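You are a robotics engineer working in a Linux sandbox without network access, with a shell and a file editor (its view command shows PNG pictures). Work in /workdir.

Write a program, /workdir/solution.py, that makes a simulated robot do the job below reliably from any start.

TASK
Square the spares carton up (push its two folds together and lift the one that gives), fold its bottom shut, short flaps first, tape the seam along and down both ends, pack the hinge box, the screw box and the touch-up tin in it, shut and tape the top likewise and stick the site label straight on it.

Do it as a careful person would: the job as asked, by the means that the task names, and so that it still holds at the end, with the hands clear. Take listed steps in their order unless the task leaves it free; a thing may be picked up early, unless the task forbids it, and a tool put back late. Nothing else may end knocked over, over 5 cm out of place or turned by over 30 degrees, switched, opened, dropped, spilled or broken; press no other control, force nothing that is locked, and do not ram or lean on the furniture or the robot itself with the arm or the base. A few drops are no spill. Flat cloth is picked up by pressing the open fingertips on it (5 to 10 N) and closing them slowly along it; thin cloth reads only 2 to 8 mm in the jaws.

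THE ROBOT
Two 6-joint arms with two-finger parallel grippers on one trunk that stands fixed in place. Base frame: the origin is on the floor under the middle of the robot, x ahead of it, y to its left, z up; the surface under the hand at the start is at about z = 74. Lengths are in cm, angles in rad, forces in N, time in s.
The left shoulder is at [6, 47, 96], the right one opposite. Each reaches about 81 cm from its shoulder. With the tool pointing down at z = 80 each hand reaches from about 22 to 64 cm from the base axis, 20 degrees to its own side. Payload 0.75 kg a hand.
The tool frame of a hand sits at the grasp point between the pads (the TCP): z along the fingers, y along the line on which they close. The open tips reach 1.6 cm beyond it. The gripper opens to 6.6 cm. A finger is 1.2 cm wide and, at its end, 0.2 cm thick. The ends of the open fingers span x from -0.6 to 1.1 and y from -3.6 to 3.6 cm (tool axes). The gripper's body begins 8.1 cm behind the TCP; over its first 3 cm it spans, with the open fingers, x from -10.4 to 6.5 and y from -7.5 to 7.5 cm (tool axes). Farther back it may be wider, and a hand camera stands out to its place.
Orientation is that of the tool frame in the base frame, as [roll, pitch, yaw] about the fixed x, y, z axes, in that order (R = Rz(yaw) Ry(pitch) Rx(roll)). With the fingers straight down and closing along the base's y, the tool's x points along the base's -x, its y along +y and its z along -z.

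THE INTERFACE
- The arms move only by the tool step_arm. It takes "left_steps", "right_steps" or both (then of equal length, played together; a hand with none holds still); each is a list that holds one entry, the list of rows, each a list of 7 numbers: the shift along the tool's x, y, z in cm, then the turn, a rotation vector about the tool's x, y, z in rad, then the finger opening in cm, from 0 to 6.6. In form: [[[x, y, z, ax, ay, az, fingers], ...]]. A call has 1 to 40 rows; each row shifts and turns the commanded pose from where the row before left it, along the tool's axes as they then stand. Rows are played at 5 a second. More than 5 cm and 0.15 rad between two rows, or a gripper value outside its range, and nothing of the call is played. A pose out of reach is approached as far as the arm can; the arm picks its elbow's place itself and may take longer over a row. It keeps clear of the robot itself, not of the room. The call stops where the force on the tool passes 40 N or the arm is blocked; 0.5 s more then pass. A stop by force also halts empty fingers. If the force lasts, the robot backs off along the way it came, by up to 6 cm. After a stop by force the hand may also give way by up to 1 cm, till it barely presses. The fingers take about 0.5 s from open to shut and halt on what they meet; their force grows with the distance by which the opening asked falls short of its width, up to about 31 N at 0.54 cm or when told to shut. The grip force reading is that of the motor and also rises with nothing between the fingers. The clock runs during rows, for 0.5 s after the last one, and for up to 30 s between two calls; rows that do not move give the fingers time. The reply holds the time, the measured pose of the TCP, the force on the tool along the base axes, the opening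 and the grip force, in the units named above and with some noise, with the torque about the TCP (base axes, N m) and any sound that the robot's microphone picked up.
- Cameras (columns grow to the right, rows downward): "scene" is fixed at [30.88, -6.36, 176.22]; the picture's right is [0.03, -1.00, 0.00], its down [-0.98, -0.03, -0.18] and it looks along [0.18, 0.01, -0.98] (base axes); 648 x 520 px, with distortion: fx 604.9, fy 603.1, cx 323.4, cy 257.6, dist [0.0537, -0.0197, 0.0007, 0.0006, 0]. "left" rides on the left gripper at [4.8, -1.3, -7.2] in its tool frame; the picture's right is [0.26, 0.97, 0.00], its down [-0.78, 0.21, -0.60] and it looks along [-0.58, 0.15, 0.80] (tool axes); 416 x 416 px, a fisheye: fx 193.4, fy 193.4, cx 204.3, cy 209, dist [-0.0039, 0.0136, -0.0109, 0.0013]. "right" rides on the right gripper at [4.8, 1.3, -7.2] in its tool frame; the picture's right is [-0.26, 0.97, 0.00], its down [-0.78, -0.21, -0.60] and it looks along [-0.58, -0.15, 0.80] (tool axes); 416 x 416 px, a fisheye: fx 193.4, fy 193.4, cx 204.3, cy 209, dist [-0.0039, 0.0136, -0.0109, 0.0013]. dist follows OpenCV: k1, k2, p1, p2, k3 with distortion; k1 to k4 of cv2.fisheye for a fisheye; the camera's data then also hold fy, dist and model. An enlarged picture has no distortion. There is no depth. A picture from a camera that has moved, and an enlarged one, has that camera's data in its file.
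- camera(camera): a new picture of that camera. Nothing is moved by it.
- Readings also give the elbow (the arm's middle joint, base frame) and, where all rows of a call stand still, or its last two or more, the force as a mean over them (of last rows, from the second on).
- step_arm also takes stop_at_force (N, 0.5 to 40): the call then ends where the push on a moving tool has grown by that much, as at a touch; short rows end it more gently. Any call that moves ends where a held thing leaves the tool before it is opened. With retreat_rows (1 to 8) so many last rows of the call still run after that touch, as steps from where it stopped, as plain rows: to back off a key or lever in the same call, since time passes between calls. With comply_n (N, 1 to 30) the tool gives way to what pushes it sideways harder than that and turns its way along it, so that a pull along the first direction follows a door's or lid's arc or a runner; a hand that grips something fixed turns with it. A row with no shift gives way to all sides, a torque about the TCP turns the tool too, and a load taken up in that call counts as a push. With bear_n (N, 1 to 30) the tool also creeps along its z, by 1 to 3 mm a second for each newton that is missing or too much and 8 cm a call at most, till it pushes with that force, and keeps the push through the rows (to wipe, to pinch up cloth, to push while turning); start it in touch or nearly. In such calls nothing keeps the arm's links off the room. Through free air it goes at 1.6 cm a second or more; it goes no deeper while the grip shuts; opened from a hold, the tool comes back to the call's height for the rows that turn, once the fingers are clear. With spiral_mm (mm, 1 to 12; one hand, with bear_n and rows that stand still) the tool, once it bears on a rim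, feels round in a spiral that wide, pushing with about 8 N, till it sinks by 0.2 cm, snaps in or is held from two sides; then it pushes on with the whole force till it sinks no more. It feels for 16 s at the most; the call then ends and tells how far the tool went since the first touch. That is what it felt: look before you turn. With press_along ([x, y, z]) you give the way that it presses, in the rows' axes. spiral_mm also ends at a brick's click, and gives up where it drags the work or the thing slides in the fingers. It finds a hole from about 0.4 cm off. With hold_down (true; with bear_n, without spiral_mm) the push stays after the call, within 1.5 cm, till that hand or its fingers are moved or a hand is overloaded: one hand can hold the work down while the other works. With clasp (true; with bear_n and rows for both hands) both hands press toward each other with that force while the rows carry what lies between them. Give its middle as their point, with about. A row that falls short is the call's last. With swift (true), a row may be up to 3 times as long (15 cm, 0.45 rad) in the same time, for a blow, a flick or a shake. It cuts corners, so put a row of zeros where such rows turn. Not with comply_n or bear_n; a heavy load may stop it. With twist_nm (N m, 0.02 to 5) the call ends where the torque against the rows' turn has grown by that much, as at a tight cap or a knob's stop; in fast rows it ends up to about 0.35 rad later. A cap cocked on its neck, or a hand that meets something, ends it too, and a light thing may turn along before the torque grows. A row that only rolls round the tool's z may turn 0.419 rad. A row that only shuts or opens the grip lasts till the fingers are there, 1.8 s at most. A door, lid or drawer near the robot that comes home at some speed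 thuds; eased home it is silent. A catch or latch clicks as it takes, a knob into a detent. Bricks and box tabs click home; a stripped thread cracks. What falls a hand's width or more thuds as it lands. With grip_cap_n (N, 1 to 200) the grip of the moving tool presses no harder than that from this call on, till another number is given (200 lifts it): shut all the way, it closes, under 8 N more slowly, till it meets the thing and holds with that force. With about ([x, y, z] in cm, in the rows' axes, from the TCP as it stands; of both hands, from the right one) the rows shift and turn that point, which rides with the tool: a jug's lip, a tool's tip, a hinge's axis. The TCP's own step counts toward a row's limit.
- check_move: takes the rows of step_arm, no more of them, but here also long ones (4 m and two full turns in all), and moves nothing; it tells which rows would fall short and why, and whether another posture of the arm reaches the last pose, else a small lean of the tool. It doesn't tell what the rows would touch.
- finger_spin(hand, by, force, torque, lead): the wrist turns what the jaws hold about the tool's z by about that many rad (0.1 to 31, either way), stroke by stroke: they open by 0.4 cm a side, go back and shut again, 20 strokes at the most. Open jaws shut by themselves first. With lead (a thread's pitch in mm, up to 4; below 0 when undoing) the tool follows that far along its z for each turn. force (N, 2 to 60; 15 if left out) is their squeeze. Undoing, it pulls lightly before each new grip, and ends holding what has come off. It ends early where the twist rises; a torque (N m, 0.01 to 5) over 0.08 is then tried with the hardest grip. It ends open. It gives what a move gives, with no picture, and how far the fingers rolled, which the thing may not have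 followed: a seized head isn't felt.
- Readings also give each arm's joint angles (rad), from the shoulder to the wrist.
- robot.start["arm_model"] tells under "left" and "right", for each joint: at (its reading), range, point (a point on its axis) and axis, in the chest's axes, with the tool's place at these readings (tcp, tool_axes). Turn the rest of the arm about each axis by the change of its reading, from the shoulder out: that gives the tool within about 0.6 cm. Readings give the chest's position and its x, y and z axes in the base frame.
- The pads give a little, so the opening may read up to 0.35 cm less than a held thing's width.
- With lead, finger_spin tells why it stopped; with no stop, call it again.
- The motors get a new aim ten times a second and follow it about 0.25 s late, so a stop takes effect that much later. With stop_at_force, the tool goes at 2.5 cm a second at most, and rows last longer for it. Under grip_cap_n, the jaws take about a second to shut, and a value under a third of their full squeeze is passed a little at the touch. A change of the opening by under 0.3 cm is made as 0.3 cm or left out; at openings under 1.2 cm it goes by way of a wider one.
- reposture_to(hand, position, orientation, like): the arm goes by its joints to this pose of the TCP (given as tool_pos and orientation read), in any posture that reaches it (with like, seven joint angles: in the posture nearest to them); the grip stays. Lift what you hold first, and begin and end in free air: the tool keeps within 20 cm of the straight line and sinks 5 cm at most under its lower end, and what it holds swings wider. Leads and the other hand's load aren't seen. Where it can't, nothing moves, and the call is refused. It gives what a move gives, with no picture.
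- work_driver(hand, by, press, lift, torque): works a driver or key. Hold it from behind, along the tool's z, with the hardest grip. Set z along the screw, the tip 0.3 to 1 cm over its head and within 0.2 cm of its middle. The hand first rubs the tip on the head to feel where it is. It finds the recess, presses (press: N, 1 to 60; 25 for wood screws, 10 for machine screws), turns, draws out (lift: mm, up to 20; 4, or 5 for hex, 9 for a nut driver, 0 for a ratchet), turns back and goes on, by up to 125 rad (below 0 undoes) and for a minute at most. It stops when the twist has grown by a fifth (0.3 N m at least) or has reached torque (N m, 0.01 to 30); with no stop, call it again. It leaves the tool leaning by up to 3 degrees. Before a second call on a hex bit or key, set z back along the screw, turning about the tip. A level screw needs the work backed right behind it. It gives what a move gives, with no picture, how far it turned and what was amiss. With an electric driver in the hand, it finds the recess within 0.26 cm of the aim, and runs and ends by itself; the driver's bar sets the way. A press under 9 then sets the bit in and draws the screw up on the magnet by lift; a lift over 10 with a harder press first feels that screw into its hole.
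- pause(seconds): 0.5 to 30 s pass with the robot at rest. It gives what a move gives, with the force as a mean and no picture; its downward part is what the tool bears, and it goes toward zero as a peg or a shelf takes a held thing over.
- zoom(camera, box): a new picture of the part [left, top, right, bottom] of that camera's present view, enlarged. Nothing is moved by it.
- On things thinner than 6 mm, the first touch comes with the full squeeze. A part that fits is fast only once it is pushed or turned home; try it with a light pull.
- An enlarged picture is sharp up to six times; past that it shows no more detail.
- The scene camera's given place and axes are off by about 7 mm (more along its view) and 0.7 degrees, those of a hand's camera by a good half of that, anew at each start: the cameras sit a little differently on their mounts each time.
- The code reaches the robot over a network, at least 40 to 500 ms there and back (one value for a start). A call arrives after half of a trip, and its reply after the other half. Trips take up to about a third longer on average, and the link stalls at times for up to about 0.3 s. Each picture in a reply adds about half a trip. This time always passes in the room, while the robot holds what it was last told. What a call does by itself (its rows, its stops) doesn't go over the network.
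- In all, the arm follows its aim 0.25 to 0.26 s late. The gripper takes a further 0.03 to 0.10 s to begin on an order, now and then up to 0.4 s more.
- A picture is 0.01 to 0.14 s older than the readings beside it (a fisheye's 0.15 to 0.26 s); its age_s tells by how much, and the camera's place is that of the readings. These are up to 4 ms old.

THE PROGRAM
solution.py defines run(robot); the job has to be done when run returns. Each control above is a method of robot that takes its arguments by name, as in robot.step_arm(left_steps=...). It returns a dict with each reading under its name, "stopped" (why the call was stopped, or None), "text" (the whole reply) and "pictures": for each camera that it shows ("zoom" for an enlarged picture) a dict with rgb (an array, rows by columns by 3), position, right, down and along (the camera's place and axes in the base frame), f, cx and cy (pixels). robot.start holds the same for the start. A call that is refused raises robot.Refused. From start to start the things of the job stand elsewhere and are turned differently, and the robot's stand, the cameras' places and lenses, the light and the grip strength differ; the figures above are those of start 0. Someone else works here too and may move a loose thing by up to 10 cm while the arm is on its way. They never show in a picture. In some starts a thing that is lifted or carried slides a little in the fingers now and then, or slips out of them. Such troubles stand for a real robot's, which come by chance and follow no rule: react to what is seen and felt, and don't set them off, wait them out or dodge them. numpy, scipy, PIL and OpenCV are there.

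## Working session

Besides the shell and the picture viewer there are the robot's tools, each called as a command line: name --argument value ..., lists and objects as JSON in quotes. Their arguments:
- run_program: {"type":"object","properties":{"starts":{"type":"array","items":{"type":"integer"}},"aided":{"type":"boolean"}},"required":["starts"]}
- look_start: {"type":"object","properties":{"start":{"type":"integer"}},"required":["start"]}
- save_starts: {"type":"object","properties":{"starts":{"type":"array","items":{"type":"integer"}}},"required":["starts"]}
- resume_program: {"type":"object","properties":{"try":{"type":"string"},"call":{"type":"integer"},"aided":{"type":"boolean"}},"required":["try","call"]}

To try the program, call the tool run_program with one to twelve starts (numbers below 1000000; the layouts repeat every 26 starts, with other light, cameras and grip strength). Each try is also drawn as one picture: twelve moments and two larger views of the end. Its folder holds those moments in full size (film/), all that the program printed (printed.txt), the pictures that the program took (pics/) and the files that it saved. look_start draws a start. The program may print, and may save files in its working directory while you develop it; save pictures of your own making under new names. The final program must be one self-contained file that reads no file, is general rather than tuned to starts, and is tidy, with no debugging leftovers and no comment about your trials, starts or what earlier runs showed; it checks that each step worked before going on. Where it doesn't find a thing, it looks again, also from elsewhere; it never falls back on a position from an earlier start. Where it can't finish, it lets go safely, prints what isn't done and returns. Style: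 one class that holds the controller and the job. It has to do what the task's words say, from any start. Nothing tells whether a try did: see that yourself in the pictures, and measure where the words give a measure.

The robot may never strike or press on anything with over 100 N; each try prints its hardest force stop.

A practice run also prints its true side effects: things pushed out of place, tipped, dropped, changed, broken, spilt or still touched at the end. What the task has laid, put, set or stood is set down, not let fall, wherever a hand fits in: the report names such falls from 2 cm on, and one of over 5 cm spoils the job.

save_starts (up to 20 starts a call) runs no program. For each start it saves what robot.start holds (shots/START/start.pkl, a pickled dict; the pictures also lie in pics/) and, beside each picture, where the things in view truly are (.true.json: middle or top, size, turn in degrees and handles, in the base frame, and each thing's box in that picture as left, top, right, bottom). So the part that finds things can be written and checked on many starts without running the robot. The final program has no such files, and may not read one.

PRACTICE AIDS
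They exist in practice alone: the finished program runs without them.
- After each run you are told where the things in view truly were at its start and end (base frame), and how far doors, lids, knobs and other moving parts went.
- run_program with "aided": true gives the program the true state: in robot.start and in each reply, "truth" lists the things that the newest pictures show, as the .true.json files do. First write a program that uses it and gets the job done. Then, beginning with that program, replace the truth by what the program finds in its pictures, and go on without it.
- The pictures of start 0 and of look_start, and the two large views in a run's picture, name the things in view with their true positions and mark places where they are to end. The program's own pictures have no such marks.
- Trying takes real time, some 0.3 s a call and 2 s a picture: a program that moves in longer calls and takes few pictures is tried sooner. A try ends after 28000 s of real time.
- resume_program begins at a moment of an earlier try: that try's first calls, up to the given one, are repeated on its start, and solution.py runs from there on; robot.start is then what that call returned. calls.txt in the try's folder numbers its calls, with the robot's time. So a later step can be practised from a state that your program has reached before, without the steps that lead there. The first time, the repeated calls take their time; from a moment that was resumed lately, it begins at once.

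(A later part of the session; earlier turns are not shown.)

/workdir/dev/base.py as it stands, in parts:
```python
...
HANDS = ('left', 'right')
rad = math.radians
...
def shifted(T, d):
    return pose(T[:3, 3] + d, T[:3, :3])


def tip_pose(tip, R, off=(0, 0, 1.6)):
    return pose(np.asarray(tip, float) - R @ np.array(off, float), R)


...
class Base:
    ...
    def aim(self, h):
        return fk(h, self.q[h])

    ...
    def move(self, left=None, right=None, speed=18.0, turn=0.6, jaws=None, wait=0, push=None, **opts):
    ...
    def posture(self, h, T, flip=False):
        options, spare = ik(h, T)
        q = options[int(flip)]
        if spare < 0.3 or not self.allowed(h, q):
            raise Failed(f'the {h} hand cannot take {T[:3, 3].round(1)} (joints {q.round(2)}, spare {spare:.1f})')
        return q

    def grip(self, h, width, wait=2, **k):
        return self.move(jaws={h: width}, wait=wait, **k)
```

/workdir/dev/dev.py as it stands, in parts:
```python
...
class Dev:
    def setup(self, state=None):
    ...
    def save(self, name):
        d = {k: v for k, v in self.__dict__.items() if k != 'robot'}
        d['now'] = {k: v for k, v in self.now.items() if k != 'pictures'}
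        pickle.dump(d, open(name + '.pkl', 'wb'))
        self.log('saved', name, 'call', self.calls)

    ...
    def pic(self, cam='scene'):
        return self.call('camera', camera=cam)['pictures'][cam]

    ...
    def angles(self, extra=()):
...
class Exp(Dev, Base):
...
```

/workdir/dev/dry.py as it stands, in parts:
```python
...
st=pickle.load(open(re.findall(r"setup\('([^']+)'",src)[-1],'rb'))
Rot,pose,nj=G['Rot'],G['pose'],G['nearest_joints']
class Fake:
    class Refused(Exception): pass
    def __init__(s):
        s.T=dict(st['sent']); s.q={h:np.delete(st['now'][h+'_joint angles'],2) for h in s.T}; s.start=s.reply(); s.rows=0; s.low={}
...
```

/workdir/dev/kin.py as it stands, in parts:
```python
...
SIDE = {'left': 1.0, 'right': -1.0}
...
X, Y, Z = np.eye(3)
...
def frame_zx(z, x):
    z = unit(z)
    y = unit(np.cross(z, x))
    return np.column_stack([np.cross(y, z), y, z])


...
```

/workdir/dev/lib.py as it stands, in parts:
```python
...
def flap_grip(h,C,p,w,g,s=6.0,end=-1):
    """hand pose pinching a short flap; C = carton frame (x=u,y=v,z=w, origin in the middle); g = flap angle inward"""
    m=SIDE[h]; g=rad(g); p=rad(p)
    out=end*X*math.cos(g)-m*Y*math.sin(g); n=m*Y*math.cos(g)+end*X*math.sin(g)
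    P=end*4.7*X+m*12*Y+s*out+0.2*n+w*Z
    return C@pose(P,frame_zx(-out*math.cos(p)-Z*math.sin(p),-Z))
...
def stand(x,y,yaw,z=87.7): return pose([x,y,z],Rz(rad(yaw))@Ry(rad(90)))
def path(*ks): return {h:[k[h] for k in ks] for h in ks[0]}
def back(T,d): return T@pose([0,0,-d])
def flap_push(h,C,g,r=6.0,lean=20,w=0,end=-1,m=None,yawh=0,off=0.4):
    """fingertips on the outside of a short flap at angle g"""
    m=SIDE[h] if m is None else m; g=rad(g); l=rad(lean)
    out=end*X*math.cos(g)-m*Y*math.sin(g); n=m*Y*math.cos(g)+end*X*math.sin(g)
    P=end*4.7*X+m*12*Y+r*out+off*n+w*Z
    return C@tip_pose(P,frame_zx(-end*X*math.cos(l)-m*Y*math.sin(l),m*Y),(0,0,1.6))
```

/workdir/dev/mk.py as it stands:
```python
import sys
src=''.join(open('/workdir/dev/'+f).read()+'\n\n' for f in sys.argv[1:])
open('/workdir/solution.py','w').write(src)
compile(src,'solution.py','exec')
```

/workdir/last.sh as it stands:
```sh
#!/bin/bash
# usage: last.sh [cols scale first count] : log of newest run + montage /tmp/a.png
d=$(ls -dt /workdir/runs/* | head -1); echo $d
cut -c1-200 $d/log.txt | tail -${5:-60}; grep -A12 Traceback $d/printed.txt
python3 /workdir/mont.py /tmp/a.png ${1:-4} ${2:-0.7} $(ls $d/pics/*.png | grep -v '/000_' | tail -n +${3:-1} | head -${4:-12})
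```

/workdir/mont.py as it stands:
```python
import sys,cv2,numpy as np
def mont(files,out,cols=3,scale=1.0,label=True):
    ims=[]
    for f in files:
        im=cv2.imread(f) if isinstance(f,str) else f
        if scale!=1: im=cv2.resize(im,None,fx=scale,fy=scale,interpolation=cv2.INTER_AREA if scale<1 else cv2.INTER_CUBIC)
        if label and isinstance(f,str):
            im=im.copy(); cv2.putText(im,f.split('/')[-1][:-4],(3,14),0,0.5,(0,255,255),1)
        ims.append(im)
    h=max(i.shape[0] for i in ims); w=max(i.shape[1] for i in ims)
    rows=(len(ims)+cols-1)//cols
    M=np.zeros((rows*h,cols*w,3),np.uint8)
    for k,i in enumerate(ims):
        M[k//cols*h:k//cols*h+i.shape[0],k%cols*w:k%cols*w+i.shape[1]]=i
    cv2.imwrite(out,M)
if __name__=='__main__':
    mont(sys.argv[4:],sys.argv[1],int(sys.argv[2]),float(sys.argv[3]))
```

```bash
cd /workdir && ./last.sh 3 0.65 2
```

```text
/workdir/runs/029_start26
[80] pinched L p[37.3 10.5 98.3] e[-0.2 -0.3 -0.1] F[-6.  4. -1.] w0.3 R p[ 42.5 -15.1  99. ] e[ 0.   0.1 -0.3] F[0. 1. 4.] w0.25
      bbf=0.0 fbf=1.3 lbf=-7.5 rbf=-5.5 btf=-0.3 ftf=2.0 ltf=5.9 rtf=-0.0 bw=92.2 lw=87.8 rw=87.8 | spares carton [31.0, -2.2, 87.6] y-89.0 t90 | inside [39.7, -2.0, 92.1] y-89.0 tNone
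[82] yawed L p[29.2 -9.3 99.3] e[-0.2 -0.  -0.3] F[-4.  7. -2.] w0.26 R p[ 55.4 -13.4  99.9] e[ 0.3 -0.  -0.7] F[-11.  -6.  -3.] w0.24
      bbf=0.0 fbf=1.3 lbf=-4.7 rbf=-4.8 btf=-0.4 ftf=1.4 ltf=5.9 rtf=-0.0 bw=91.1 lw=88.9 rw=88.9 | spares carton [39.1, -19.9, 88.7] y-19.0 t91 | inside [42.0, -11.7, 93.1] y-19.0 tNone
[86] free L p[ 30.2  -5.6 103.1] e[-0.   0.1 -0.2] F[ 6. -9.  1.] w2.96 R p[ 55.3 -15.7 105. ] e[ 0.5 -0.1 -0.1] F[-0.  1.  2.] w3.04
      bbf=0.0 fbf=1.3 lbf=-4.9 rbf=-5.5 btf=-0.3 ftf=1.4 ltf=5.9 rtf=-0.0 bw=91.5 lw=88.5 rw=88.5 | spares carton [39.2, -19.9, 87.6] y-19.0 t90 | inside [42.1, -11.7, 92.1] y-19.0 tNone
saved s9 call 87
```

View /tmp/a.png

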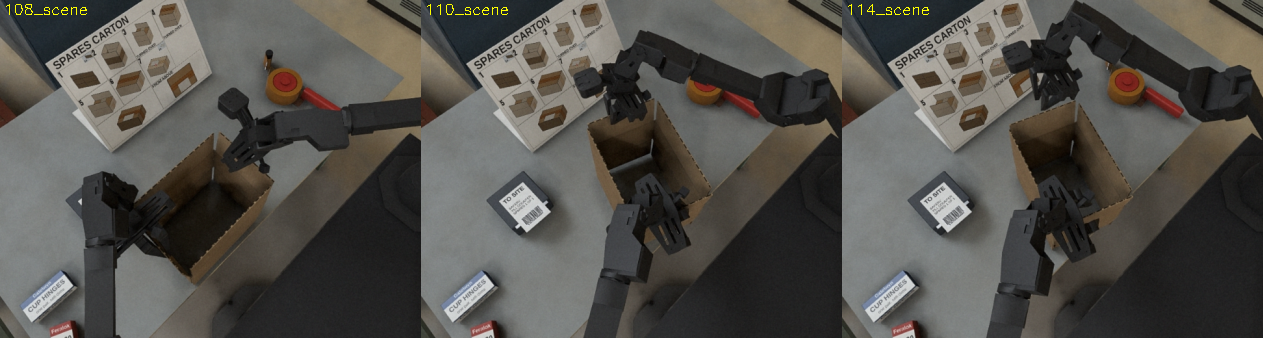

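```bash
cd /workdir
cd dev && cat > e20.py <<'EOF'
def run(robot):
    b=Exp(robot).setup('/workdir/runs/028_start26/s8.pkl')
    def look(tag,cam='scene'): b.st(tag); b.pic(cam); b.angles()
    C=stand(40.2,-2.3,-1)
    b.move(**{h:flap_grip(h,C,25,-2.5,-20,11.5) for h in HANDS})
    P=lambda g,lean,r=6.5:{h:flap_push(h,C,g,r,lean) for h in HANDS}
    b.move(**{h:b.posture(h,P(-30,35,10)[h]) for h in HANDS},jaws={h:3 for h in HANDS})
    b.move(**P(-20,35)); look('ready')
    b.save('s9')
    b.move(**path(*[P(g,35-g/9) for g in range(0,91,15)]),speed=10); look('90')
    b.move(**path(*[P(g,25) for g in (75,60,45,30)]),speed=8); look('off')
    b.move(**path(*[P(g,25) for g in range(45,121,15)]),speed=10); look('120')
    b.move(**path(*[P(g,25) for g in (105,90,75,60)]),speed=8); look('off')
    b.move(**path(*[P(g,20) for g in range(75,141,15)]),speed=10); look('135')
    b.move(**path(*[P(g,20) for g in (120,105,90,75,60)]),speed=8); look('off')
    b.save('s10')
EOF
python3 mk.py kin.py base.py dev.py lib.py e20.py && python3 dry.py
```

```text
dry ok, least spare/limit/j5 {'left': array([2.95, 0.23, 0.93]), 'right': array([5.35, 0.26, 0.91])}
```

resume_program --try "028_start26" --call 78 --aided true

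```text
start 26: the program ran to its end; ended at 133 s after 16 calls; force stops 0; side effects: none; picture: runs/030_start26/film.png
truly, at the start (base frame, cm): spares carton middle [50.0, -11.5, 74.2], turned -90.0 degrees; hinge box middle [45.9, 22.0, 75.8], turned -91.0 degrees; spares carton inside top [45.5, -11.5, 82.8], turned -90.0 degrees; screw box middle [46.3, 9.3, 75.9], turned -115.0 degrees; touch-up tin middle [33.6, 8.6, 76.0], turned -113.0 degrees; site label middle [60.5, 13.0, 81.5], turned -90.0 degrees; spares carton back bottom flap middle [40.6, -28.5, 75.2], turned to 0.0 degrees (shut 90.0, open 0.0); spares carton back wall middle [50.0, -28.5, 75.2], turned to 178.0 degrees (shut 90.0, open 0.0); spares carton front bottom flap middle [40.6, -11.5, 74.2], turned to 0.0 degrees (shut 90.0, open 0.0); spares carton left bottom flap middle [41.0, -8.0, 74.9], turned to 0.0 degrees (shut 90.0, open 0.0); spares carton left wall middle [50.0, -8.0, 74.9], turned to 2.0 degrees (shut 90.0, open 0.0); spares carton back top flap middle [59.4, -28.5, 75.2], turned to 0.0 degrees (shut 90.0, open 0.0); spares carton front top flap middle [59.4, -11.5, 74.2], turned to 0.0 degrees (shut 90.0, open 0.0); spares carton left top flap middle [59.0, -8.0, 74.9], turned to 0.0 degrees (shut 90.0, open 0.0); label feeder middle [63.1, 13.0, 77.7], turned -90.0 degrees; red tape gun middle [50.9, -53.3, 76.9], turned 5.0 degrees
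truly, at the end (base frame, cm): spares carton middle [31.3, -2.3, 87.6], turned -89.0 degrees; hinge box middle [53.9, 36.2, 75.8], turned -90.0 degrees; spares carton inside top [40.0, -2.2, 92.1], turned -89.0 degrees; screw box middle [43.2, 39.1, 75.9], turned -115.0 degrees; touch-up tin middle [35.2, 39.1, 76.0], turned -115.0 degrees; site label middle [60.5, 13.0, 81.5], turned -90.0 degrees; spares carton right bottom flap middle [40.2, -10.7, 93.7], turned to 71.2 degrees (shut 90.0, open 0.0); spares carton left bottom flap middle [39.8, 5.5, 93.7], turned to 70.9 degrees (shut 90.0, open 0.0); spares carton right wall middle [40.1, -14.8, 87.6], turned to 87.6 degrees (shut 90.0, open 0.0); spares carton left wall middle [39.9, 9.6, 87.6], turned to 87.6 degrees (shut 90.0, open 0.0); spares carton back bottom flap middle [48.8, -2.8, 97.0], turned to -1.5 degrees (shut 90.0, open 0.0); spares carton front bottom flap middle [31.3, -2.3, 97.0], turned to -0.7 degrees (shut 90.0, open 0.0); spares carton back wall middle [48.7, -2.8, 87.6], turned to 92.4 degrees (shut 90.0, open 0.0); spares carton right top flap middle [40.1, -14.8, 78.7], turned to -0.0 degrees (shut 90.0, open 0.0); spares carton left top flap middle [39.9, 9.2, 78.7], turned to 5.9 degrees (shut 90.0, open 0.0); spares carton back top flap middle [48.6, -2.9, 78.3], turned to 1.4 degrees (shut 90.0, open 0.0)
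truly, parts that move: spares carton back bottom flap turns from 90 (shut) to 0 (open) degrees: 0 at the start, -1.5 to 0 on the way, -1.5 at the end; spares carton back wall turns from 90 (shut) to 0 (open) degrees: 178 at the start, 90.2 to 178 on the way, 92.4 at the end; spares carton front bottom flap turns from 90 (shut) to 0 (open) degrees: 0 at the start, -0.7 to 1.3 on the way, -0.7 at the end; spares carton left bottom flap turns from 90 (shut) to 0 (open) degrees: 0 at the start, -6.9 to 135.8 on the way, 70.9 at the end; spares carton left wall turns from 90 (shut) to 0 (open) degrees: 2 at the start, 2 to 89.8 on the way, 87.6 at the end; spares carton back top flap turns from 90 (shut) to 0 (open) degrees: 0 at the start, -0.6 to 1.9 on the way, 1.4 at the end; spares carton front top flap turns from 90 (shut) to 0 (open) degrees: 0 at the start, 0 to 1.8 on the way, 0.8 at the end; spares carton left top flap turns from 90 (shut) to 0 (open) degrees: 0 at the start, 0 to 5.9 on the way, 5.9 at the end
```

```bash
cd /workdir && ./last.sh 4 0.65 2
```

```text
/workdir/runs/030_start26
[81] ready L p[40.2 13.2 99.4] e[-0.3 -0.  -0.2] F[-5.  4. -1.] w3.02 R p[ 39.9 -17.8  99.4] e[-0.  -0.  -0.2] F[1. 0. 2.] w3.05
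      bbf=0.0 fbf=1.3 lbf=-6.9 rbf=-7.0 btf=-0.3 ltf=5.9 rtf=-0.0 bw=90.9 lw=89.1 rw=89.1 | spares carton [31.5, -2.0, 87.6] y-91.0 t90 | inside [40.1, -2.1, 92.1] y-91.0 tNone
saved s9 call 82
[83] 90 L p[41.7  4.6 95.3] e[1.4 0.8 1. ] F[-5. 11. 10.] w3.05 R p[41.2 -9.4 94.2] e[ 1.1 -0.9 -0.1] F[-3. -6.  4.] w3.02
      bbf=-0.1 fbf=1.3 lbf=81.2 rbf=90.8 btf=1.0 ltf=5.9 rtf=-0.0 bw=91.3 lw=88.7 rw=88.7 | spares carton [31.7, -2.2, 87.6] y-91.0 t90 | inside [40.4, -2.3, 92.1] y-91.0 tNone
[85] off L p[40.2  7.3 99.5] e[-0.2 -0.2 -0.2] F[ 6. -6.  0.] w3.02 R p[ 40.2 -12.3  99.3] e[ 0.2 -0.2 -0.3] F[7. 6. 1.] w3.05
      bbf=-0.1 fbf=0.4 lbf=40.3 rbf=45.1 btf=-0.6 ltf=5.9 rtf=-0.0 bw=92.7 lw=87.3 rw=87.3 | spares carton [31.0, -2.3, 87.6] y-89.0 t90 | inside [39.7, -2.3, 92.1] y-89.0 tNone
[87] 120 L p[40.   4.1 91.1] e[-0.3 -0.4  0.1] F[ 1. -2.  5.] w3.02 R p[40.2 -9.  90.8] e[ 0.1  0.2 -0.2] F[2. 3. 5.] w3.05
      bbf=-1.4 fbf=-0.7 lbf=124.6 rbf=123.2 btf=0.9 ltf=5.9 rtf=-0.0 bw=92.3 lw=87.7 rw=87.7 | spares carton [31.2, -2.4, 87.6] y-89.0 t90 | inside [39.9, -2.3, 92.1] y-89.0 tNone
[89] off L p[40.3  4.9 97.5] e[-0. -0.  0.] F[ 2. -3. -3.] w3.02 R p[40.2 -9.8 97.1] e[ 0.1 -0.3 -0.4] F[ 0.  0. -4.] w3.05
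      bbf=-1.4 fbf=-0.7 lbf=64.2 rbf=63.5 btf=0.8 ltf=5.9 rtf=-0.0 bw=92.3 lw=87.7 rw=87.7 | spares carton [31.2, -2.4, 87.6] y-89.0 t90 | inside [39.9, -2.3, 92.1] y-89.0 tNone
[91] 135 L p[39.7  4.7 90. ] e[-0.6 -0.7  0.5] F[ 6. -8.  2.] w3.02 R p[39.8 -9.6 89.4] e[-0.3  0.4 -0.2] F[2. 5. 4.] w3.05
      bbf=-1.5 fbf=-0.7 lbf=135.8 rbf=137.0 btf=1.9 ftf=0.8 ltf=5.9 rtf=-0.0 bw=92.3 lw=87.7 rw=87.7 | spares carton [31.3, -2.3, 87.6] y-89.0 t90
[93] off L p[40.3  4.8 97.6] e[-0.   0.   0.1] F[ 1. -3. -3.] w3.02 R p[40.3 -9.7 97. ] e[ 0.2 -0.3 -0.5] F[ 1.  0. -4.] w3.05
      bbf=-1.5 fbf=-0.7 lbf=70.9 rbf=71.2 btf=1.4 ltf=5.9 rtf=-0.0 bw=92.4 lw=87.6 rw=87.6 | spares carton [31.3, -2.3, 87.6] y-89.0 t90 | inside [40.0, -2.2, 92.1] y-89.0 tNone
saved s10 call 94
```

View /tmp/a.png

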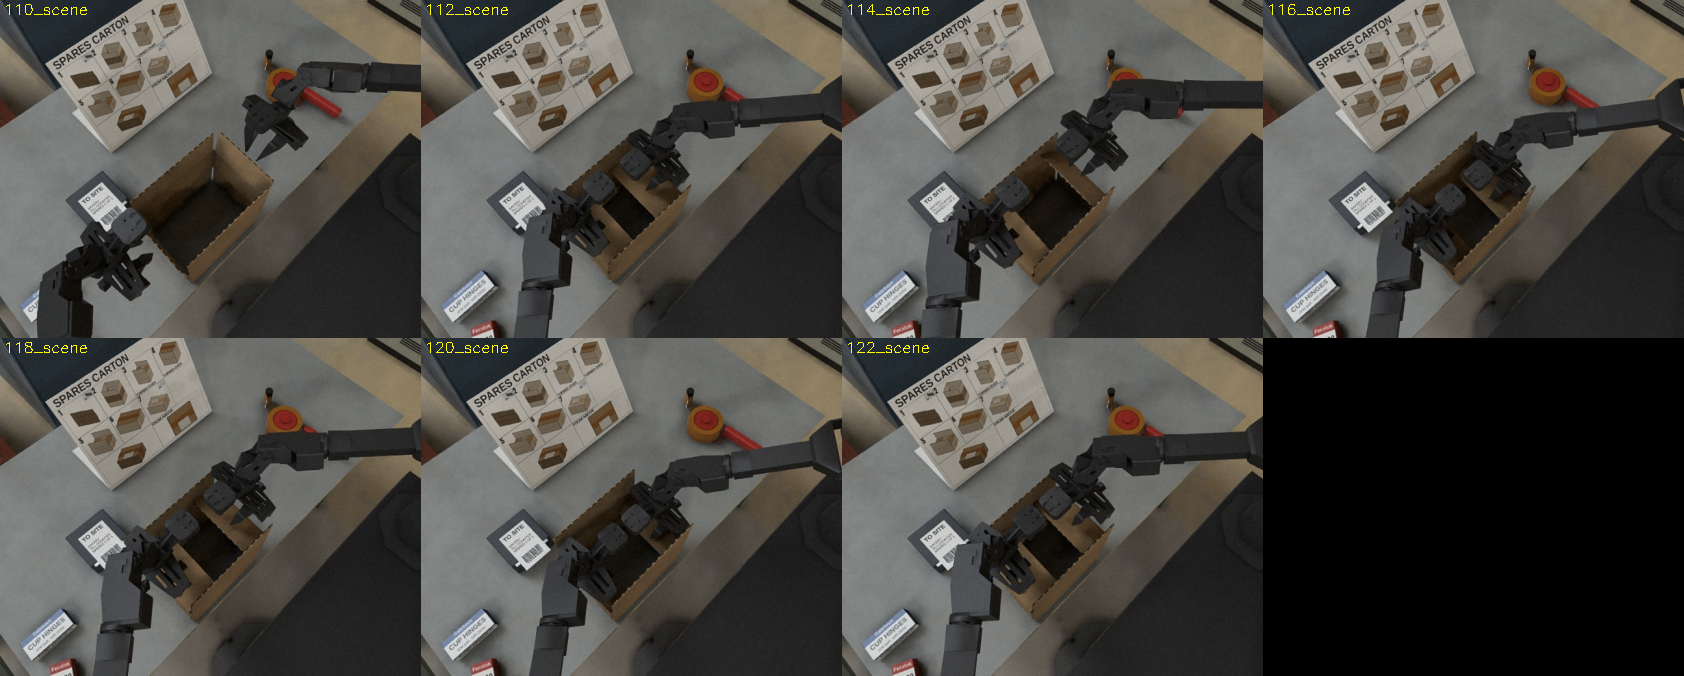

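```bash
cd /workdir
cd dev && cat >> lib.py <<'EOF'
def long_axes(m,g,end=-1):
    g=rad(g); out=end*X*math.cos(g)-m*Z*math.sin(g); n=m*Z*math.cos(g)+end*X*math.sin(g)
    return end*5.1*X+m*8.5*Z,out,n
def long_grip(C,m,lean,along,xs,g=0,s=6.5,end=-1):
    H,out,n=long_axes(m,g,end); l=rad(lean)
    return C@pose(H+s*out+0.2*n+along*Y,frame_zx(-out*math.cos(l)-Y*math.sin(l),xs*Y))
def long_push(C,m,g,along,lean=40,r=6.5,end=-1,off=0.4):
    H,out,n=long_axes(m,g,end); l=rad(lean)
    return C@tip_pose(H+r*out+off*n+along*Y,frame_zx(-end*X*math.cos(l)-m*Z*math.sin(l),m*Z),(0.6*min(1,max(-1,(g-90+lean)/20)),0,1.6))
EOF
cat > e21.py <<'EOF'
def run(robot):
    b=Exp(robot).setup('/workdir/runs/030_start26/s10.pkl')
    def look(tag,cam='scene'): b.st(tag); b.pic(cam); b.angles()
    C=stand(40,-2.3,1)
    b.move(**{h:shifted(b.aim(h),SIDE[h]*6*Y+7*Z) for h in HANDS})
    G=lambda C,s=6.5:{'left':long_grip(C,1,35,4,1,s=s),'right':long_grip(C,-1,-10,-4,-1,s=s)}
    b.move(**{h:b.posture(h,back(G(C)[h],6)) for h in HANDS},jaws={h:4 for h in HANDS})
    b.move(**G(C),speed=8)
    b.move(jaws={h:0 for h in HANDS},wait=3); look('pinched')
    b.move(**path(G(stand(40,-2.3,1,89)),*[G(stand(40+2*t,-2.3-9*t,70*t,89)) for t in (0.25,0.5,0.75,1)]),speed=10)
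    C=stand(42,-11.3,70,87.9)
    b.move(**G(C),speed=4); b.move(jaws={h:3 for h in HANDS},wait=3)
    b.move(**{h:back(b.aim(h),5) for h in HANDS}); look('free')
    b.save('s11')
    C=stand(42,-11.6,70.5)
    P=lambda g,r=6.5:{'left':long_push(C,1,g,4,r=r),'right':long_push(C,-1,g,-4,r=r)}
    b.move(**{h:b.posture(h,P(-25,11)[h]) for h in HANDS})
    b.move(**P(-15))
    b.save('s12')
    for g in (15,35,60,88):
        b.move(**path(P(g-10),P(g)),speed=6); look(f'{g}')
    b.save('s13')
EOF
python3 mk.py kin.py base.py dev.py lib.py e21.py && python3 dry.py
```

```text
dry ok, least spare/limit/j5 {'left': array([1.81, 0.34, 0.83]), 'right': array([5.05, 0.39, 0.69])}
```

resume_program --try "030_start26" --call 94 --aided true

```text
start 26: the program ran to its end; ended at 159 s after 20 calls; force stops 0; side effects: site carton back bottom is still touched; site carton front bottom is still touched; picture: runs/031_start26/film.png
truly, at the start (base frame, cm): spares carton middle [50.0, -11.5, 74.2], turned -90.0 degrees; hinge box middle [45.9, 22.0, 75.8], turned -91.0 degrees; spares carton inside top [45.5, -11.5, 82.8], turned -90.0 degrees; screw box middle [46.3, 9.3, 75.9], turned -115.0 degrees; touch-up tin middle [33.6, 8.6, 76.0], turned -113.0 degrees; site label middle [60.5, 13.0, 81.5], turned -90.0 degrees; spares carton back bottom flap middle [40.6, -28.5, 75.2], turned to 0.0 degrees (shut 90.0, open 0.0); spares carton back wall middle [50.0, -28.5, 75.2], turned to 178.0 degrees (shut 90.0, open 0.0); spares carton front bottom flap middle [40.6, -11.5, 74.2], turned to 0.0 degrees (shut 90.0, open 0.0); spares carton left bottom flap middle [41.0, -8.0, 74.9], turned to 0.0 degrees (shut 90.0, open 0.0); spares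 carton left wall middle [50.0, -8.0, 74.9], turned to 2.0 degrees (shut 90.0, open 0.0); spares carton back top flap middle [59.4, -28.5, 75.2], turned to 0.0 degrees (shut 90.0, open 0.0); spares carton front top flap middle [59.4, -11.5, 74.2], turned to 0.0 degrees (shut 90.0, open 0.0); spares carton left top flap middle [59.0, -8.0, 74.9], turned to 0.0 degrees (shut 90.0, open 0.0); label feeder middle [63.1, 13.0, 77.7], turned -90.0 degrees; red tape gun middle [50.9, -53.3, 76.9], turned 5.0 degrees
truly, at the end (base frame, cm): spares carton middle [40.8, -14.8, 87.6], turned -46.0 degrees; hinge box middle [53.9, 36.2, 75.8], turned -90.0 degrees; spares carton inside top [47.1, -8.8, 92.1], turned -46.0 degrees; screw box middle [43.2, 39.1, 75.9], turned -115.0 degrees; touch-up tin middle [35.2, 39.1, 76.0], turned -115.0 degrees; site label middle [60.5, 13.0, 81.5], turned -90.0 degrees; spares carton back bottom flap middle [53.2, -3.2, 97.0], turned to 5.0 degrees (shut 90.0, open 0.0); spares carton right bottom flap middle [52.8, -14.7, 93.7], turned to 71.3 degrees (shut 90.0, open 0.0); spares carton front bottom flap middle [41.0, -14.6, 97.0], turned to 3.3 degrees (shut 90.0, open 0.0); spares carton left bottom flap middle [41.5, -3.1, 93.7], turned to 70.9 degrees (shut 90.0, open 0.0); spares carton right wall middle [55.6, -17.7, 87.6], turned to 89.2 degrees (shut 90.0, open 0.0); spares carton back wall middle [53.5, -3.0, 87.6], turned to 90.8 degrees (shut 90.0, open 0.0); spares carton left wall middle [38.7, -0.1, 87.6], turned to 89.2 degrees (shut 90.0, open 0.0); spares carton right top flap middle [55.6, -17.7, 78.7], turned to -0.0 degrees (shut 90.0, open 0.0); spares carton front top flap middle [40.7, -14.9, 78.3], turned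 to -1.6 degrees (shut 90.0, open 0.0); spares carton back top flap middle [53.4, -3.1, 78.3], turned to 1.9 degrees (shut 90.0, open 0.0)
truly, parts that move: spares carton back bottom flap turns from 90 (shut) to 0 (open) degrees: 0 at the start, -1.5 to 7.4 on the way, 5 at the end; spares carton back wall turns from 90 (shut) to 0 (open) degrees: 178 at the start, 90.1 to 178 on the way, 90.8 at the end; spares carton front bottom flap turns from 90 (shut) to 0 (open) degrees: 0 at the start, -0.7 to 7.5 on the way, 3.3 at the end; spares carton left bottom flap turns from 90 (shut) to 0 (open) degrees: 0 at the start, -6.9 to 135.8 on the way, 70.9 at the end; spares carton left wall turns from 90 (shut) to 0 (open) degrees: 2 at the start, 2 to 89.9 on the way, 89.2 at the end; spares carton back top flap turns from 90 (shut) to 0 (open) degrees: 0 at the start, -4 to 2.2 on the way, 1.9 at the end; spares carton front top flap turns from 90 (shut) to 0 (open) degrees: 0 at the start, -1.9 to 1.8 on the way, -1.6 at the end; spares carton left top flap turns from 90 (shut) to 0 (open) degrees: 0 at the start, 0 to 5.9 on the way, 5.9 at the end
```

```bash
cd /workdir && ./last.sh 3 0.65 2
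```

```text
/workdir/runs/031_start26
[98] pinched L p[48.5  1.2 99. ] e[-0.1 -0.6 -0.3] F[-5.  5. -0.] w0.28 R p[31.7 -6.6 98.8] e[ 0.3 -0.2 -0.5] F[-1. -2.  2.] w0.24
      bbf=-1.3 fbf=-0.5 lbf=70.9 rbf=71.2 btf=1.5 ftf=0.6 ltf=5.9 bw=92.4 lw=87.6 rw=87.6 | spares carton [31.4, -2.4, 87.6] y-90.0 t90 | inside [40.1, -2.3, 92.1] y-90.0 tNone
[103] free L p[ 38.3  -1.  103.6] e[-0.2 -0.2 -0. ] F[ 4. -9.  1.] w2.98 R p[ 43.9 -21.4 103.9] e[ 0.3 -0.3 -0.5] F[-8. -5. -4.] w3.04
      bbf=-0.3 fbf=0.2 lbf=70.8 rbf=71.0 btf=1.2 ftf=0.6 ltf=5.9 bw=92.3 lw=87.7 rw=87.7 | spares carton [38.3, -19.6, 87.6] y-20.0 t90 | inside [41.3, -11.4, 92.1] y-20.0 tNone
saved s11 call 104
saved s12 call 106
[107] 15 L p[ 43.8  -0.  102.5] e[2.7 2.1 2.5] F[-7. 19. 15.] w3.04 R p[ 43.6 -22.5  99.6] e[ 0.7 -1.4 -0.4] F[-10. -12.   3.] w3.14
      bbf=7.3 fbf=7.3 lbf=70.8 rbf=71.1 btf=2.2 ftf=-0.9 rtf=-0.0 bw=90.1 lw=89.9 rw=89.9 | spares carton [36.1, -15.5, 87.6] y-47.0 t90 | inside [42.4, -9.6, 92.1] y-47.0 tNone
[109] 35 L p[ 45.5  -0.2 102.5] e[5.1 3.9 3.2] F[-6. 26. 20.] w2.98 R p[ 45.6 -22.5  99.5] e[ 1.9 -3.4  0.2] F[-16. -25.  11.] w3.32
      bbf=7.4 fbf=7.5 lbf=70.9 rbf=71.2 btf=2.2 ftf=-1.9 rtf=-0.0 bw=90.1 lw=89.9 rw=89.9 | spares carton [38.0, -15.7, 87.7] y-46.0 t90 | inside [44.2, -9.6, 92.1] y-46.0 tNone
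  NOTE 111 stopped in row 3 (left hand): the arm was blocked (hand on something outside); the commanded pose is now the measured one
[111] 60 L p[ 47.9   0.2 102.6] e[0. 0. 0.] F[10. -7.  6.] w3.0 R p[ 47.4 -22.4  99.4] e[0. 0. 0.] F[4. 1. 0.] w3.08
      bbf=6.7 fbf=5.8 lbf=70.9 rbf=71.3 btf=1.6 ftf=-1.2 rtf=-0.0 bw=90.3 lw=89.7 rw=89.7 | spares carton [40.2, -15.0, 87.6] y-47.0 t90 | inside [46.5, -9.1, 92.1] y-47.0 tNone
  NOTE 113 stopped in row 10 (left hand): the arm was blocked (hand on something outside); the commanded pose is now the measured one
[113] 88 L p[ 48.6   0.5 102.5] e[0. 0. 0.] F[-3.  3.  0.] w2.99 R p[ 47.8 -22.4  98. ] e[0. 0. 0.] F[-2. -1. -2.] w3.06
      bbf=5.1 fbf=3.4 lbf=70.9 rbf=71.3 btf=1.9 ftf=-1.7 rtf=-0.0 bw=90.8 lw=89.2 rw=89.2 | spares carton [40.8, -14.8, 87.6] y-46.0 t90 | inside [47.1, -8.8, 92.1] y-46.0 tNone
saved s13 call 114
```

View /tmp/a.png

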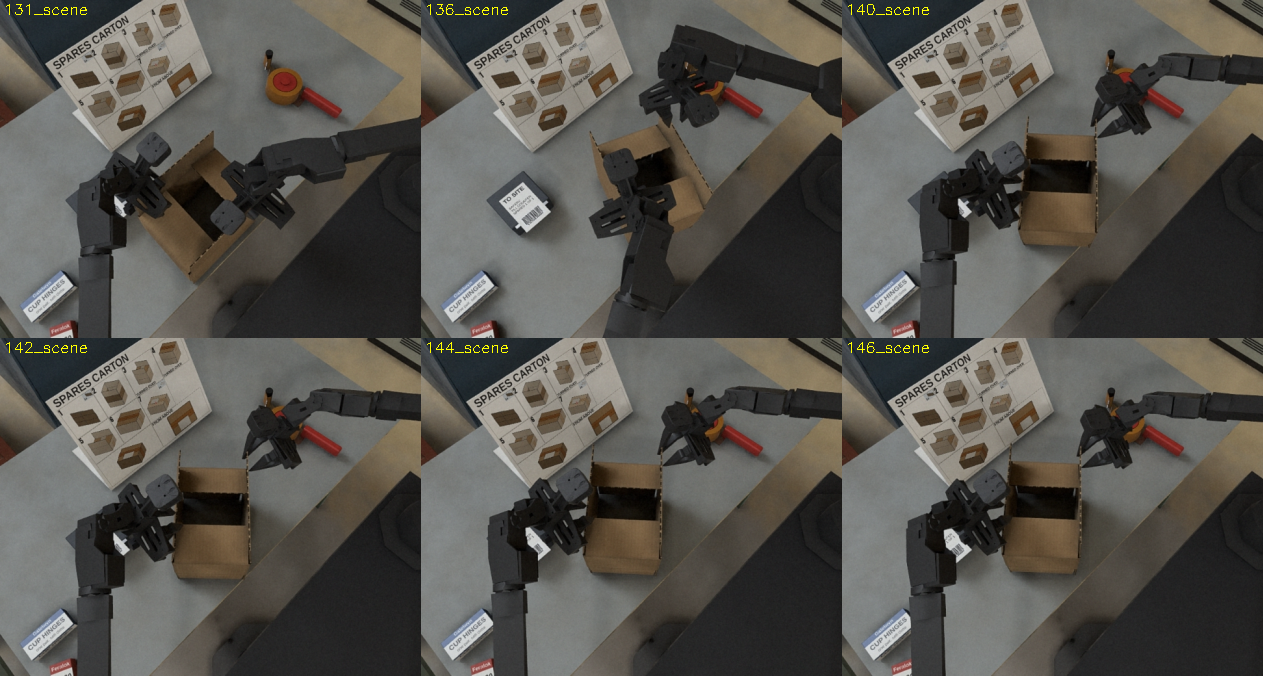

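```bash
cd /workdir
cd dev && cat > e22.py <<'EOF'
def run(robot):
    b=Exp(robot).setup('/workdir/runs/031_start26/s11.pkl')
    def look(tag,cam='scene'): b.st(tag); b.pic(cam); b.angles()
    C=stand(41.3,-11.45,70)
    S=lambda z,w=-3.5: C@tip_pose([-5.1-z,0,w],frame_zx(X,Z))
    L=lambda g,r=6.5: long_push(C,1,g,0,r=r,lean=50)
    b.move(left=b.posture('left',L(-25,12)),jaws={'left':3})
    b.move(right=b.posture('right',S(11)),left=L(-25),jaws={'right':4})
    b.move(right=S(1.5)); look('in','right')
    b.grip('right',6.6,wait=4); look('spread','right')
    b.save('s12')
    for z in (0,-1,-2.5):
        b.move(right=S(z),speed=3); look(f'z{z}','right')
    b.move(left=[L(g) for g in (-10,5,20,35,50)],speed=6); look('50')
    b.save('s13')
    b.move(right=S(10,-4.5),jaws={'right':3},speed=8)
    b.move(left=[L(g) for g in (65,80,90)],speed=6); look('90')
    b.save('s14')
EOF
python3 mk.py kin.py base.py dev.py lib.py e22.py && python3 dry.py
```

```text
dry ok, least spare/limit/j5 {'left': array([0.55, 0.19, 1.14]), 'right': array([5.05, 0.36, 1.29])}
```

resume_program --try "031_start26" --call 104 --aided true

```text
start 26: the program ran to its end; ended at 175 s after 18 calls; force stops 0; side effects: site carton back bottom is still touched; picture: runs/032_start26/film.png
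truly, at the start (base frame, cm): spares carton middle [50.0, -11.5, 74.2], turned -90.0 degrees; hinge box middle [45.9, 22.0, 75.8], turned -91.0 degrees; spares carton inside top [45.5, -11.5, 82.8], turned -90.0 degrees; screw box middle [46.3, 9.3, 75.9], turned -115.0 degrees; touch-up tin middle [33.6, 8.6, 76.0], turned -113.0 degrees; site label middle [60.5, 13.0, 81.5], turned -90.0 degrees; spares carton back bottom flap middle [40.6, -28.5, 75.2], turned to 0.0 degrees (shut 90.0, open 0.0); spares carton back wall middle [50.0, -28.5, 75.2], turned to 178.0 degrees (shut 90.0, open 0.0); spares carton front bottom flap middle [40.6, -11.5, 74.2], turned to 0.0 degrees (shut 90.0, open 0.0); spares carton left bottom flap middle [41.0, -8.0, 74.9], turned to 0.0 degrees (shut 90.0, open 0.0); spares carton left wall middle [50.0, -8.0, 74.9], turned to 2.0 degrees (shut 90.0, open 0.0); spares carton back top flap middle [59.4, -28.5, 75.2], turned to 0.0 degrees (shut 90.0, open 0.0); spares carton front top flap middle [59.4, -11.5, 74.2], turned to 0.0 degrees (shut 90.0, open 0.0); spares carton left top flap middle [59.0, -8.0, 74.9], turned to 0.0 degrees (shut 90.0, open 0.0); label feeder middle [63.1, 13.0, 77.7], turned -90.0 degrees; red tape gun middle [50.9, -53.3, 76.9], turned 5.0 degrees
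truly, at the end (base frame, cm): spares carton middle [30.8, -24.1, 87.6], turned -27.0 degrees; hinge box middle [53.9, 36.2, 75.8], turned -90.0 degrees; spares carton inside top [34.7, -16.3, 92.1], turned -27.0 degrees; screw box middle [43.2, 39.1, 75.9], turned -115.0 degrees; site label middle [60.5, 13.0, 81.5], turned -90.0 degrees; spares carton back bottom flap middle [39.2, -9.0, 97.0], turned to 1.4 degrees (shut 90.0, open 0.0); spares carton back wall middle [39.2, -8.9, 87.6], turned to 92.1 degrees (shut 90.0, open 0.0); spares carton right bottom flap middle [42.1, -19.9, 92.9], turned to 82.1 degrees (shut 90.0, open 0.0); spares carton front bottom flap middle [30.7, -24.2, 97.0], turned to -1.5 degrees (shut 90.0, open 0.0); spares carton right wall middle [45.9, -22.0, 87.6], turned to 87.9 degrees (shut 90.0, open 0.0); spares carton left bottom flap middle [27.7, -12.9, 93.8], turned to 70.5 degrees (shut 90.0, open 0.0); spares carton back top flap middle [39.2, -8.9, 78.3], turned to 0.3 degrees (shut 90.0, open 0.0); spares carton left wall middle [24.2, -10.9, 87.6], turned to 87.9 degrees (shut 90.0, open 0.0); spares carton left top flap middle [24.5, -11.1, 78.7], turned to 5.9 degrees (shut 90.0, open 0.0); spares carton front top flap middle [30.8, -24.0, 78.3], turned to 1.6 degrees (shut 90.0, open 0.0); label feeder middle [63.1, 13.0, 77.7], turned -90.0 degrees
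truly, parts that move: spares carton back bottom flap turns from 90 (shut) to 0 (open) degrees: 0 at the start, -1.5 to 3 on the way, 1.4 at the end; spares carton back wall turns from 90 (shut) to 0 (open) degrees: 178 at the start, 92 to 178 on the way, 92.1 at the end; spares carton front bottom flap turns from 90 (shut) to 0 (open) degrees: 0 at the start, -1.8 to 0.2 on the way, -1.5 at the end; spares carton left bottom flap turns from 90 (shut) to 0 (open) degrees: 0 at the start, 0 to 70.9 on the way, 70.5 at the end; spares carton left wall turns from 90 (shut) to 0 (open) degrees: 2 at the start, 2 to 88 on the way, 87.9 at the end; spares carton back top flap turns from 90 (shut) to 0 (open) degrees: 0 at the start, -0.2 to 1.5 on the way, 0.3 at the end; spares carton front top flap turns from 90 (shut) to 0 (open) degrees: 0 at the start, 0 to 1.6 on the way, 1.6 at the end; spares carton left top flap turns from 90 (shut) to 0 (open) degrees: 0 at the start, 0 to 5.9 on the way, 5.9 at the end
```

```bash
cd /workdir && ./last.sh 4 0.8 2
```

```text
/workdir/runs/032_start26
[108] in L p[45.6  0.8 98.8] e[-0.2 -0.2 -0.3] F[1. 0. 2.] w2.98 R p[ 40.3 -14.8  95.7] e[ 0.2 -0.  -0.2] F[1. 1. 4.] w4.04
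      bbf=0.8 fbf=-1.3 lbf=70.7 rbf=78.8 btf=-0.2 ftf=1.6 ltf=5.9 rtf=-0.0 bw=92.2 lw=87.8 rw=87.8 | spares carton [32.4, -13.0, 87.6] y-48.0 t90 | inside [38.7, -7.1, 92.2] y-48.0 tNone
[110] spread L p[45.6  0.8 98.8] e[-0.2 -0.2 -0.3] F[ 1. -0.  2.] w2.98 R p[ 40.3 -14.7  95.6] e[ 0.2 -0.  -0.3] F[1. 1. 4.] w6.6
      bbf=0.7 fbf=-1.4 lbf=70.6 rbf=79.7 btf=-0.2 ftf=1.5 ltf=5.9 rtf=-0.0 bw=92.2 lw=87.8 rw=87.8 | spares carton [31.2, -12.6, 87.6] y-51.0 t90 | inside [38.0, -7.2, 92.1] y-51.0 tNone
saved s12 call 111
[112] z0 L p[45.6  0.8 98.8] e[-0.2 -0.2 -0.3] F[1. 0. 2.] w2.98 R p[ 40.3 -14.8  94.1] e[ 0.1 -0.  -0.3] F[1. 1. 4.] w6.6
      bbf=0.7 fbf=-1.4 lbf=70.6 rbf=89.4 btf=-0.1 ftf=1.4 ltf=5.9 rtf=-0.0 bw=92.2 lw=87.8 rw=87.8 | spares carton [31.2, -12.6, 87.6] y-51.0 t90 | inside [38.0, -7.2, 92.1] y-51.0 tNone
[114] z-1 L p[45.6  0.8 98.8] e[-0.2 -0.2 -0.3] F[ 2. -1.  3.] w2.98 R p[ 40.4 -14.7  93.5] e[0.3 0.  0.1] F[1. 0. 8.] w6.6
      bbf=0.7 fbf=-1.4 lbf=70.6 rbf=104.5 btf=0.9 ftf=0.4 ltf=5.9 rtf=-0.0 bw=92.2 lw=87.8 rw=87.8 | spares carton [31.3, -12.5, 87.6] y-51.0 t90 | inside [38.1, -7.1, 92.1] y-51.0 tNone
[116] z-2.5 L p[45.6  0.8 98.8] e[-0.2 -0.2 -0.3] F[1. 1. 2.] w2.98 R p[ 40.3 -14.6  92.2] e[0.2 0.2 0.3] F[ 2.  2. 10.] w6.59
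      bbf=0.7 fbf=-1.8 lbf=70.6 rbf=131.3 btf=0.9 ftf=0.4 ltf=5.9 rtf=-0.0 bw=92.3 lw=87.7 rw=87.7 | spares carton [31.3, -12.5, 87.6] y-51.0 t90 | inside [38.1, -7.1, 92.1] y-51.0 tNone
[118] 50 L p[43.9 -6.5 98.2] e[ 0.9  0.4 -0.4] F[-8. 10. -1.] w2.98 R p[ 40.3 -14.9  91.6] e[ 0.2 -0.1 -0.3] F[ 0. -0.  4.] w6.59
      bbf=3.0 fbf=-1.5 lbf=70.6 rbf=120.2 btf=0.3 ftf=1.5 ltf=5.9 bw=92.6 lw=87.4 rw=87.4 | spares carton [32.5, -22.1, 87.6] y-19.0 t90 | inside [35.4, -13.9, 92.1] y-19.0 tNone
saved s13 call 119
[121] 90 L p[42.2 -8.7 94. ] e[-0.1  0.1 -0.7] F[ 3. -1.  2.] w2.98 R p[ 40.1 -15.8 104.2] e[ 0.3 -0.1 -0.2] F[ 0.  1. -3.] w2.99
      bbf=1.4 fbf=-1.5 lbf=70.5 rbf=82.1 btf=0.3 ftf=1.6 ltf=5.9 bw=92.1 lw=87.9 rw=87.9 | spares carton [30.8, -24.1, 87.6] y-27.0 t90 | inside [34.7, -16.3, 92.1] y-27.0 tNone
saved s14 call 122
```

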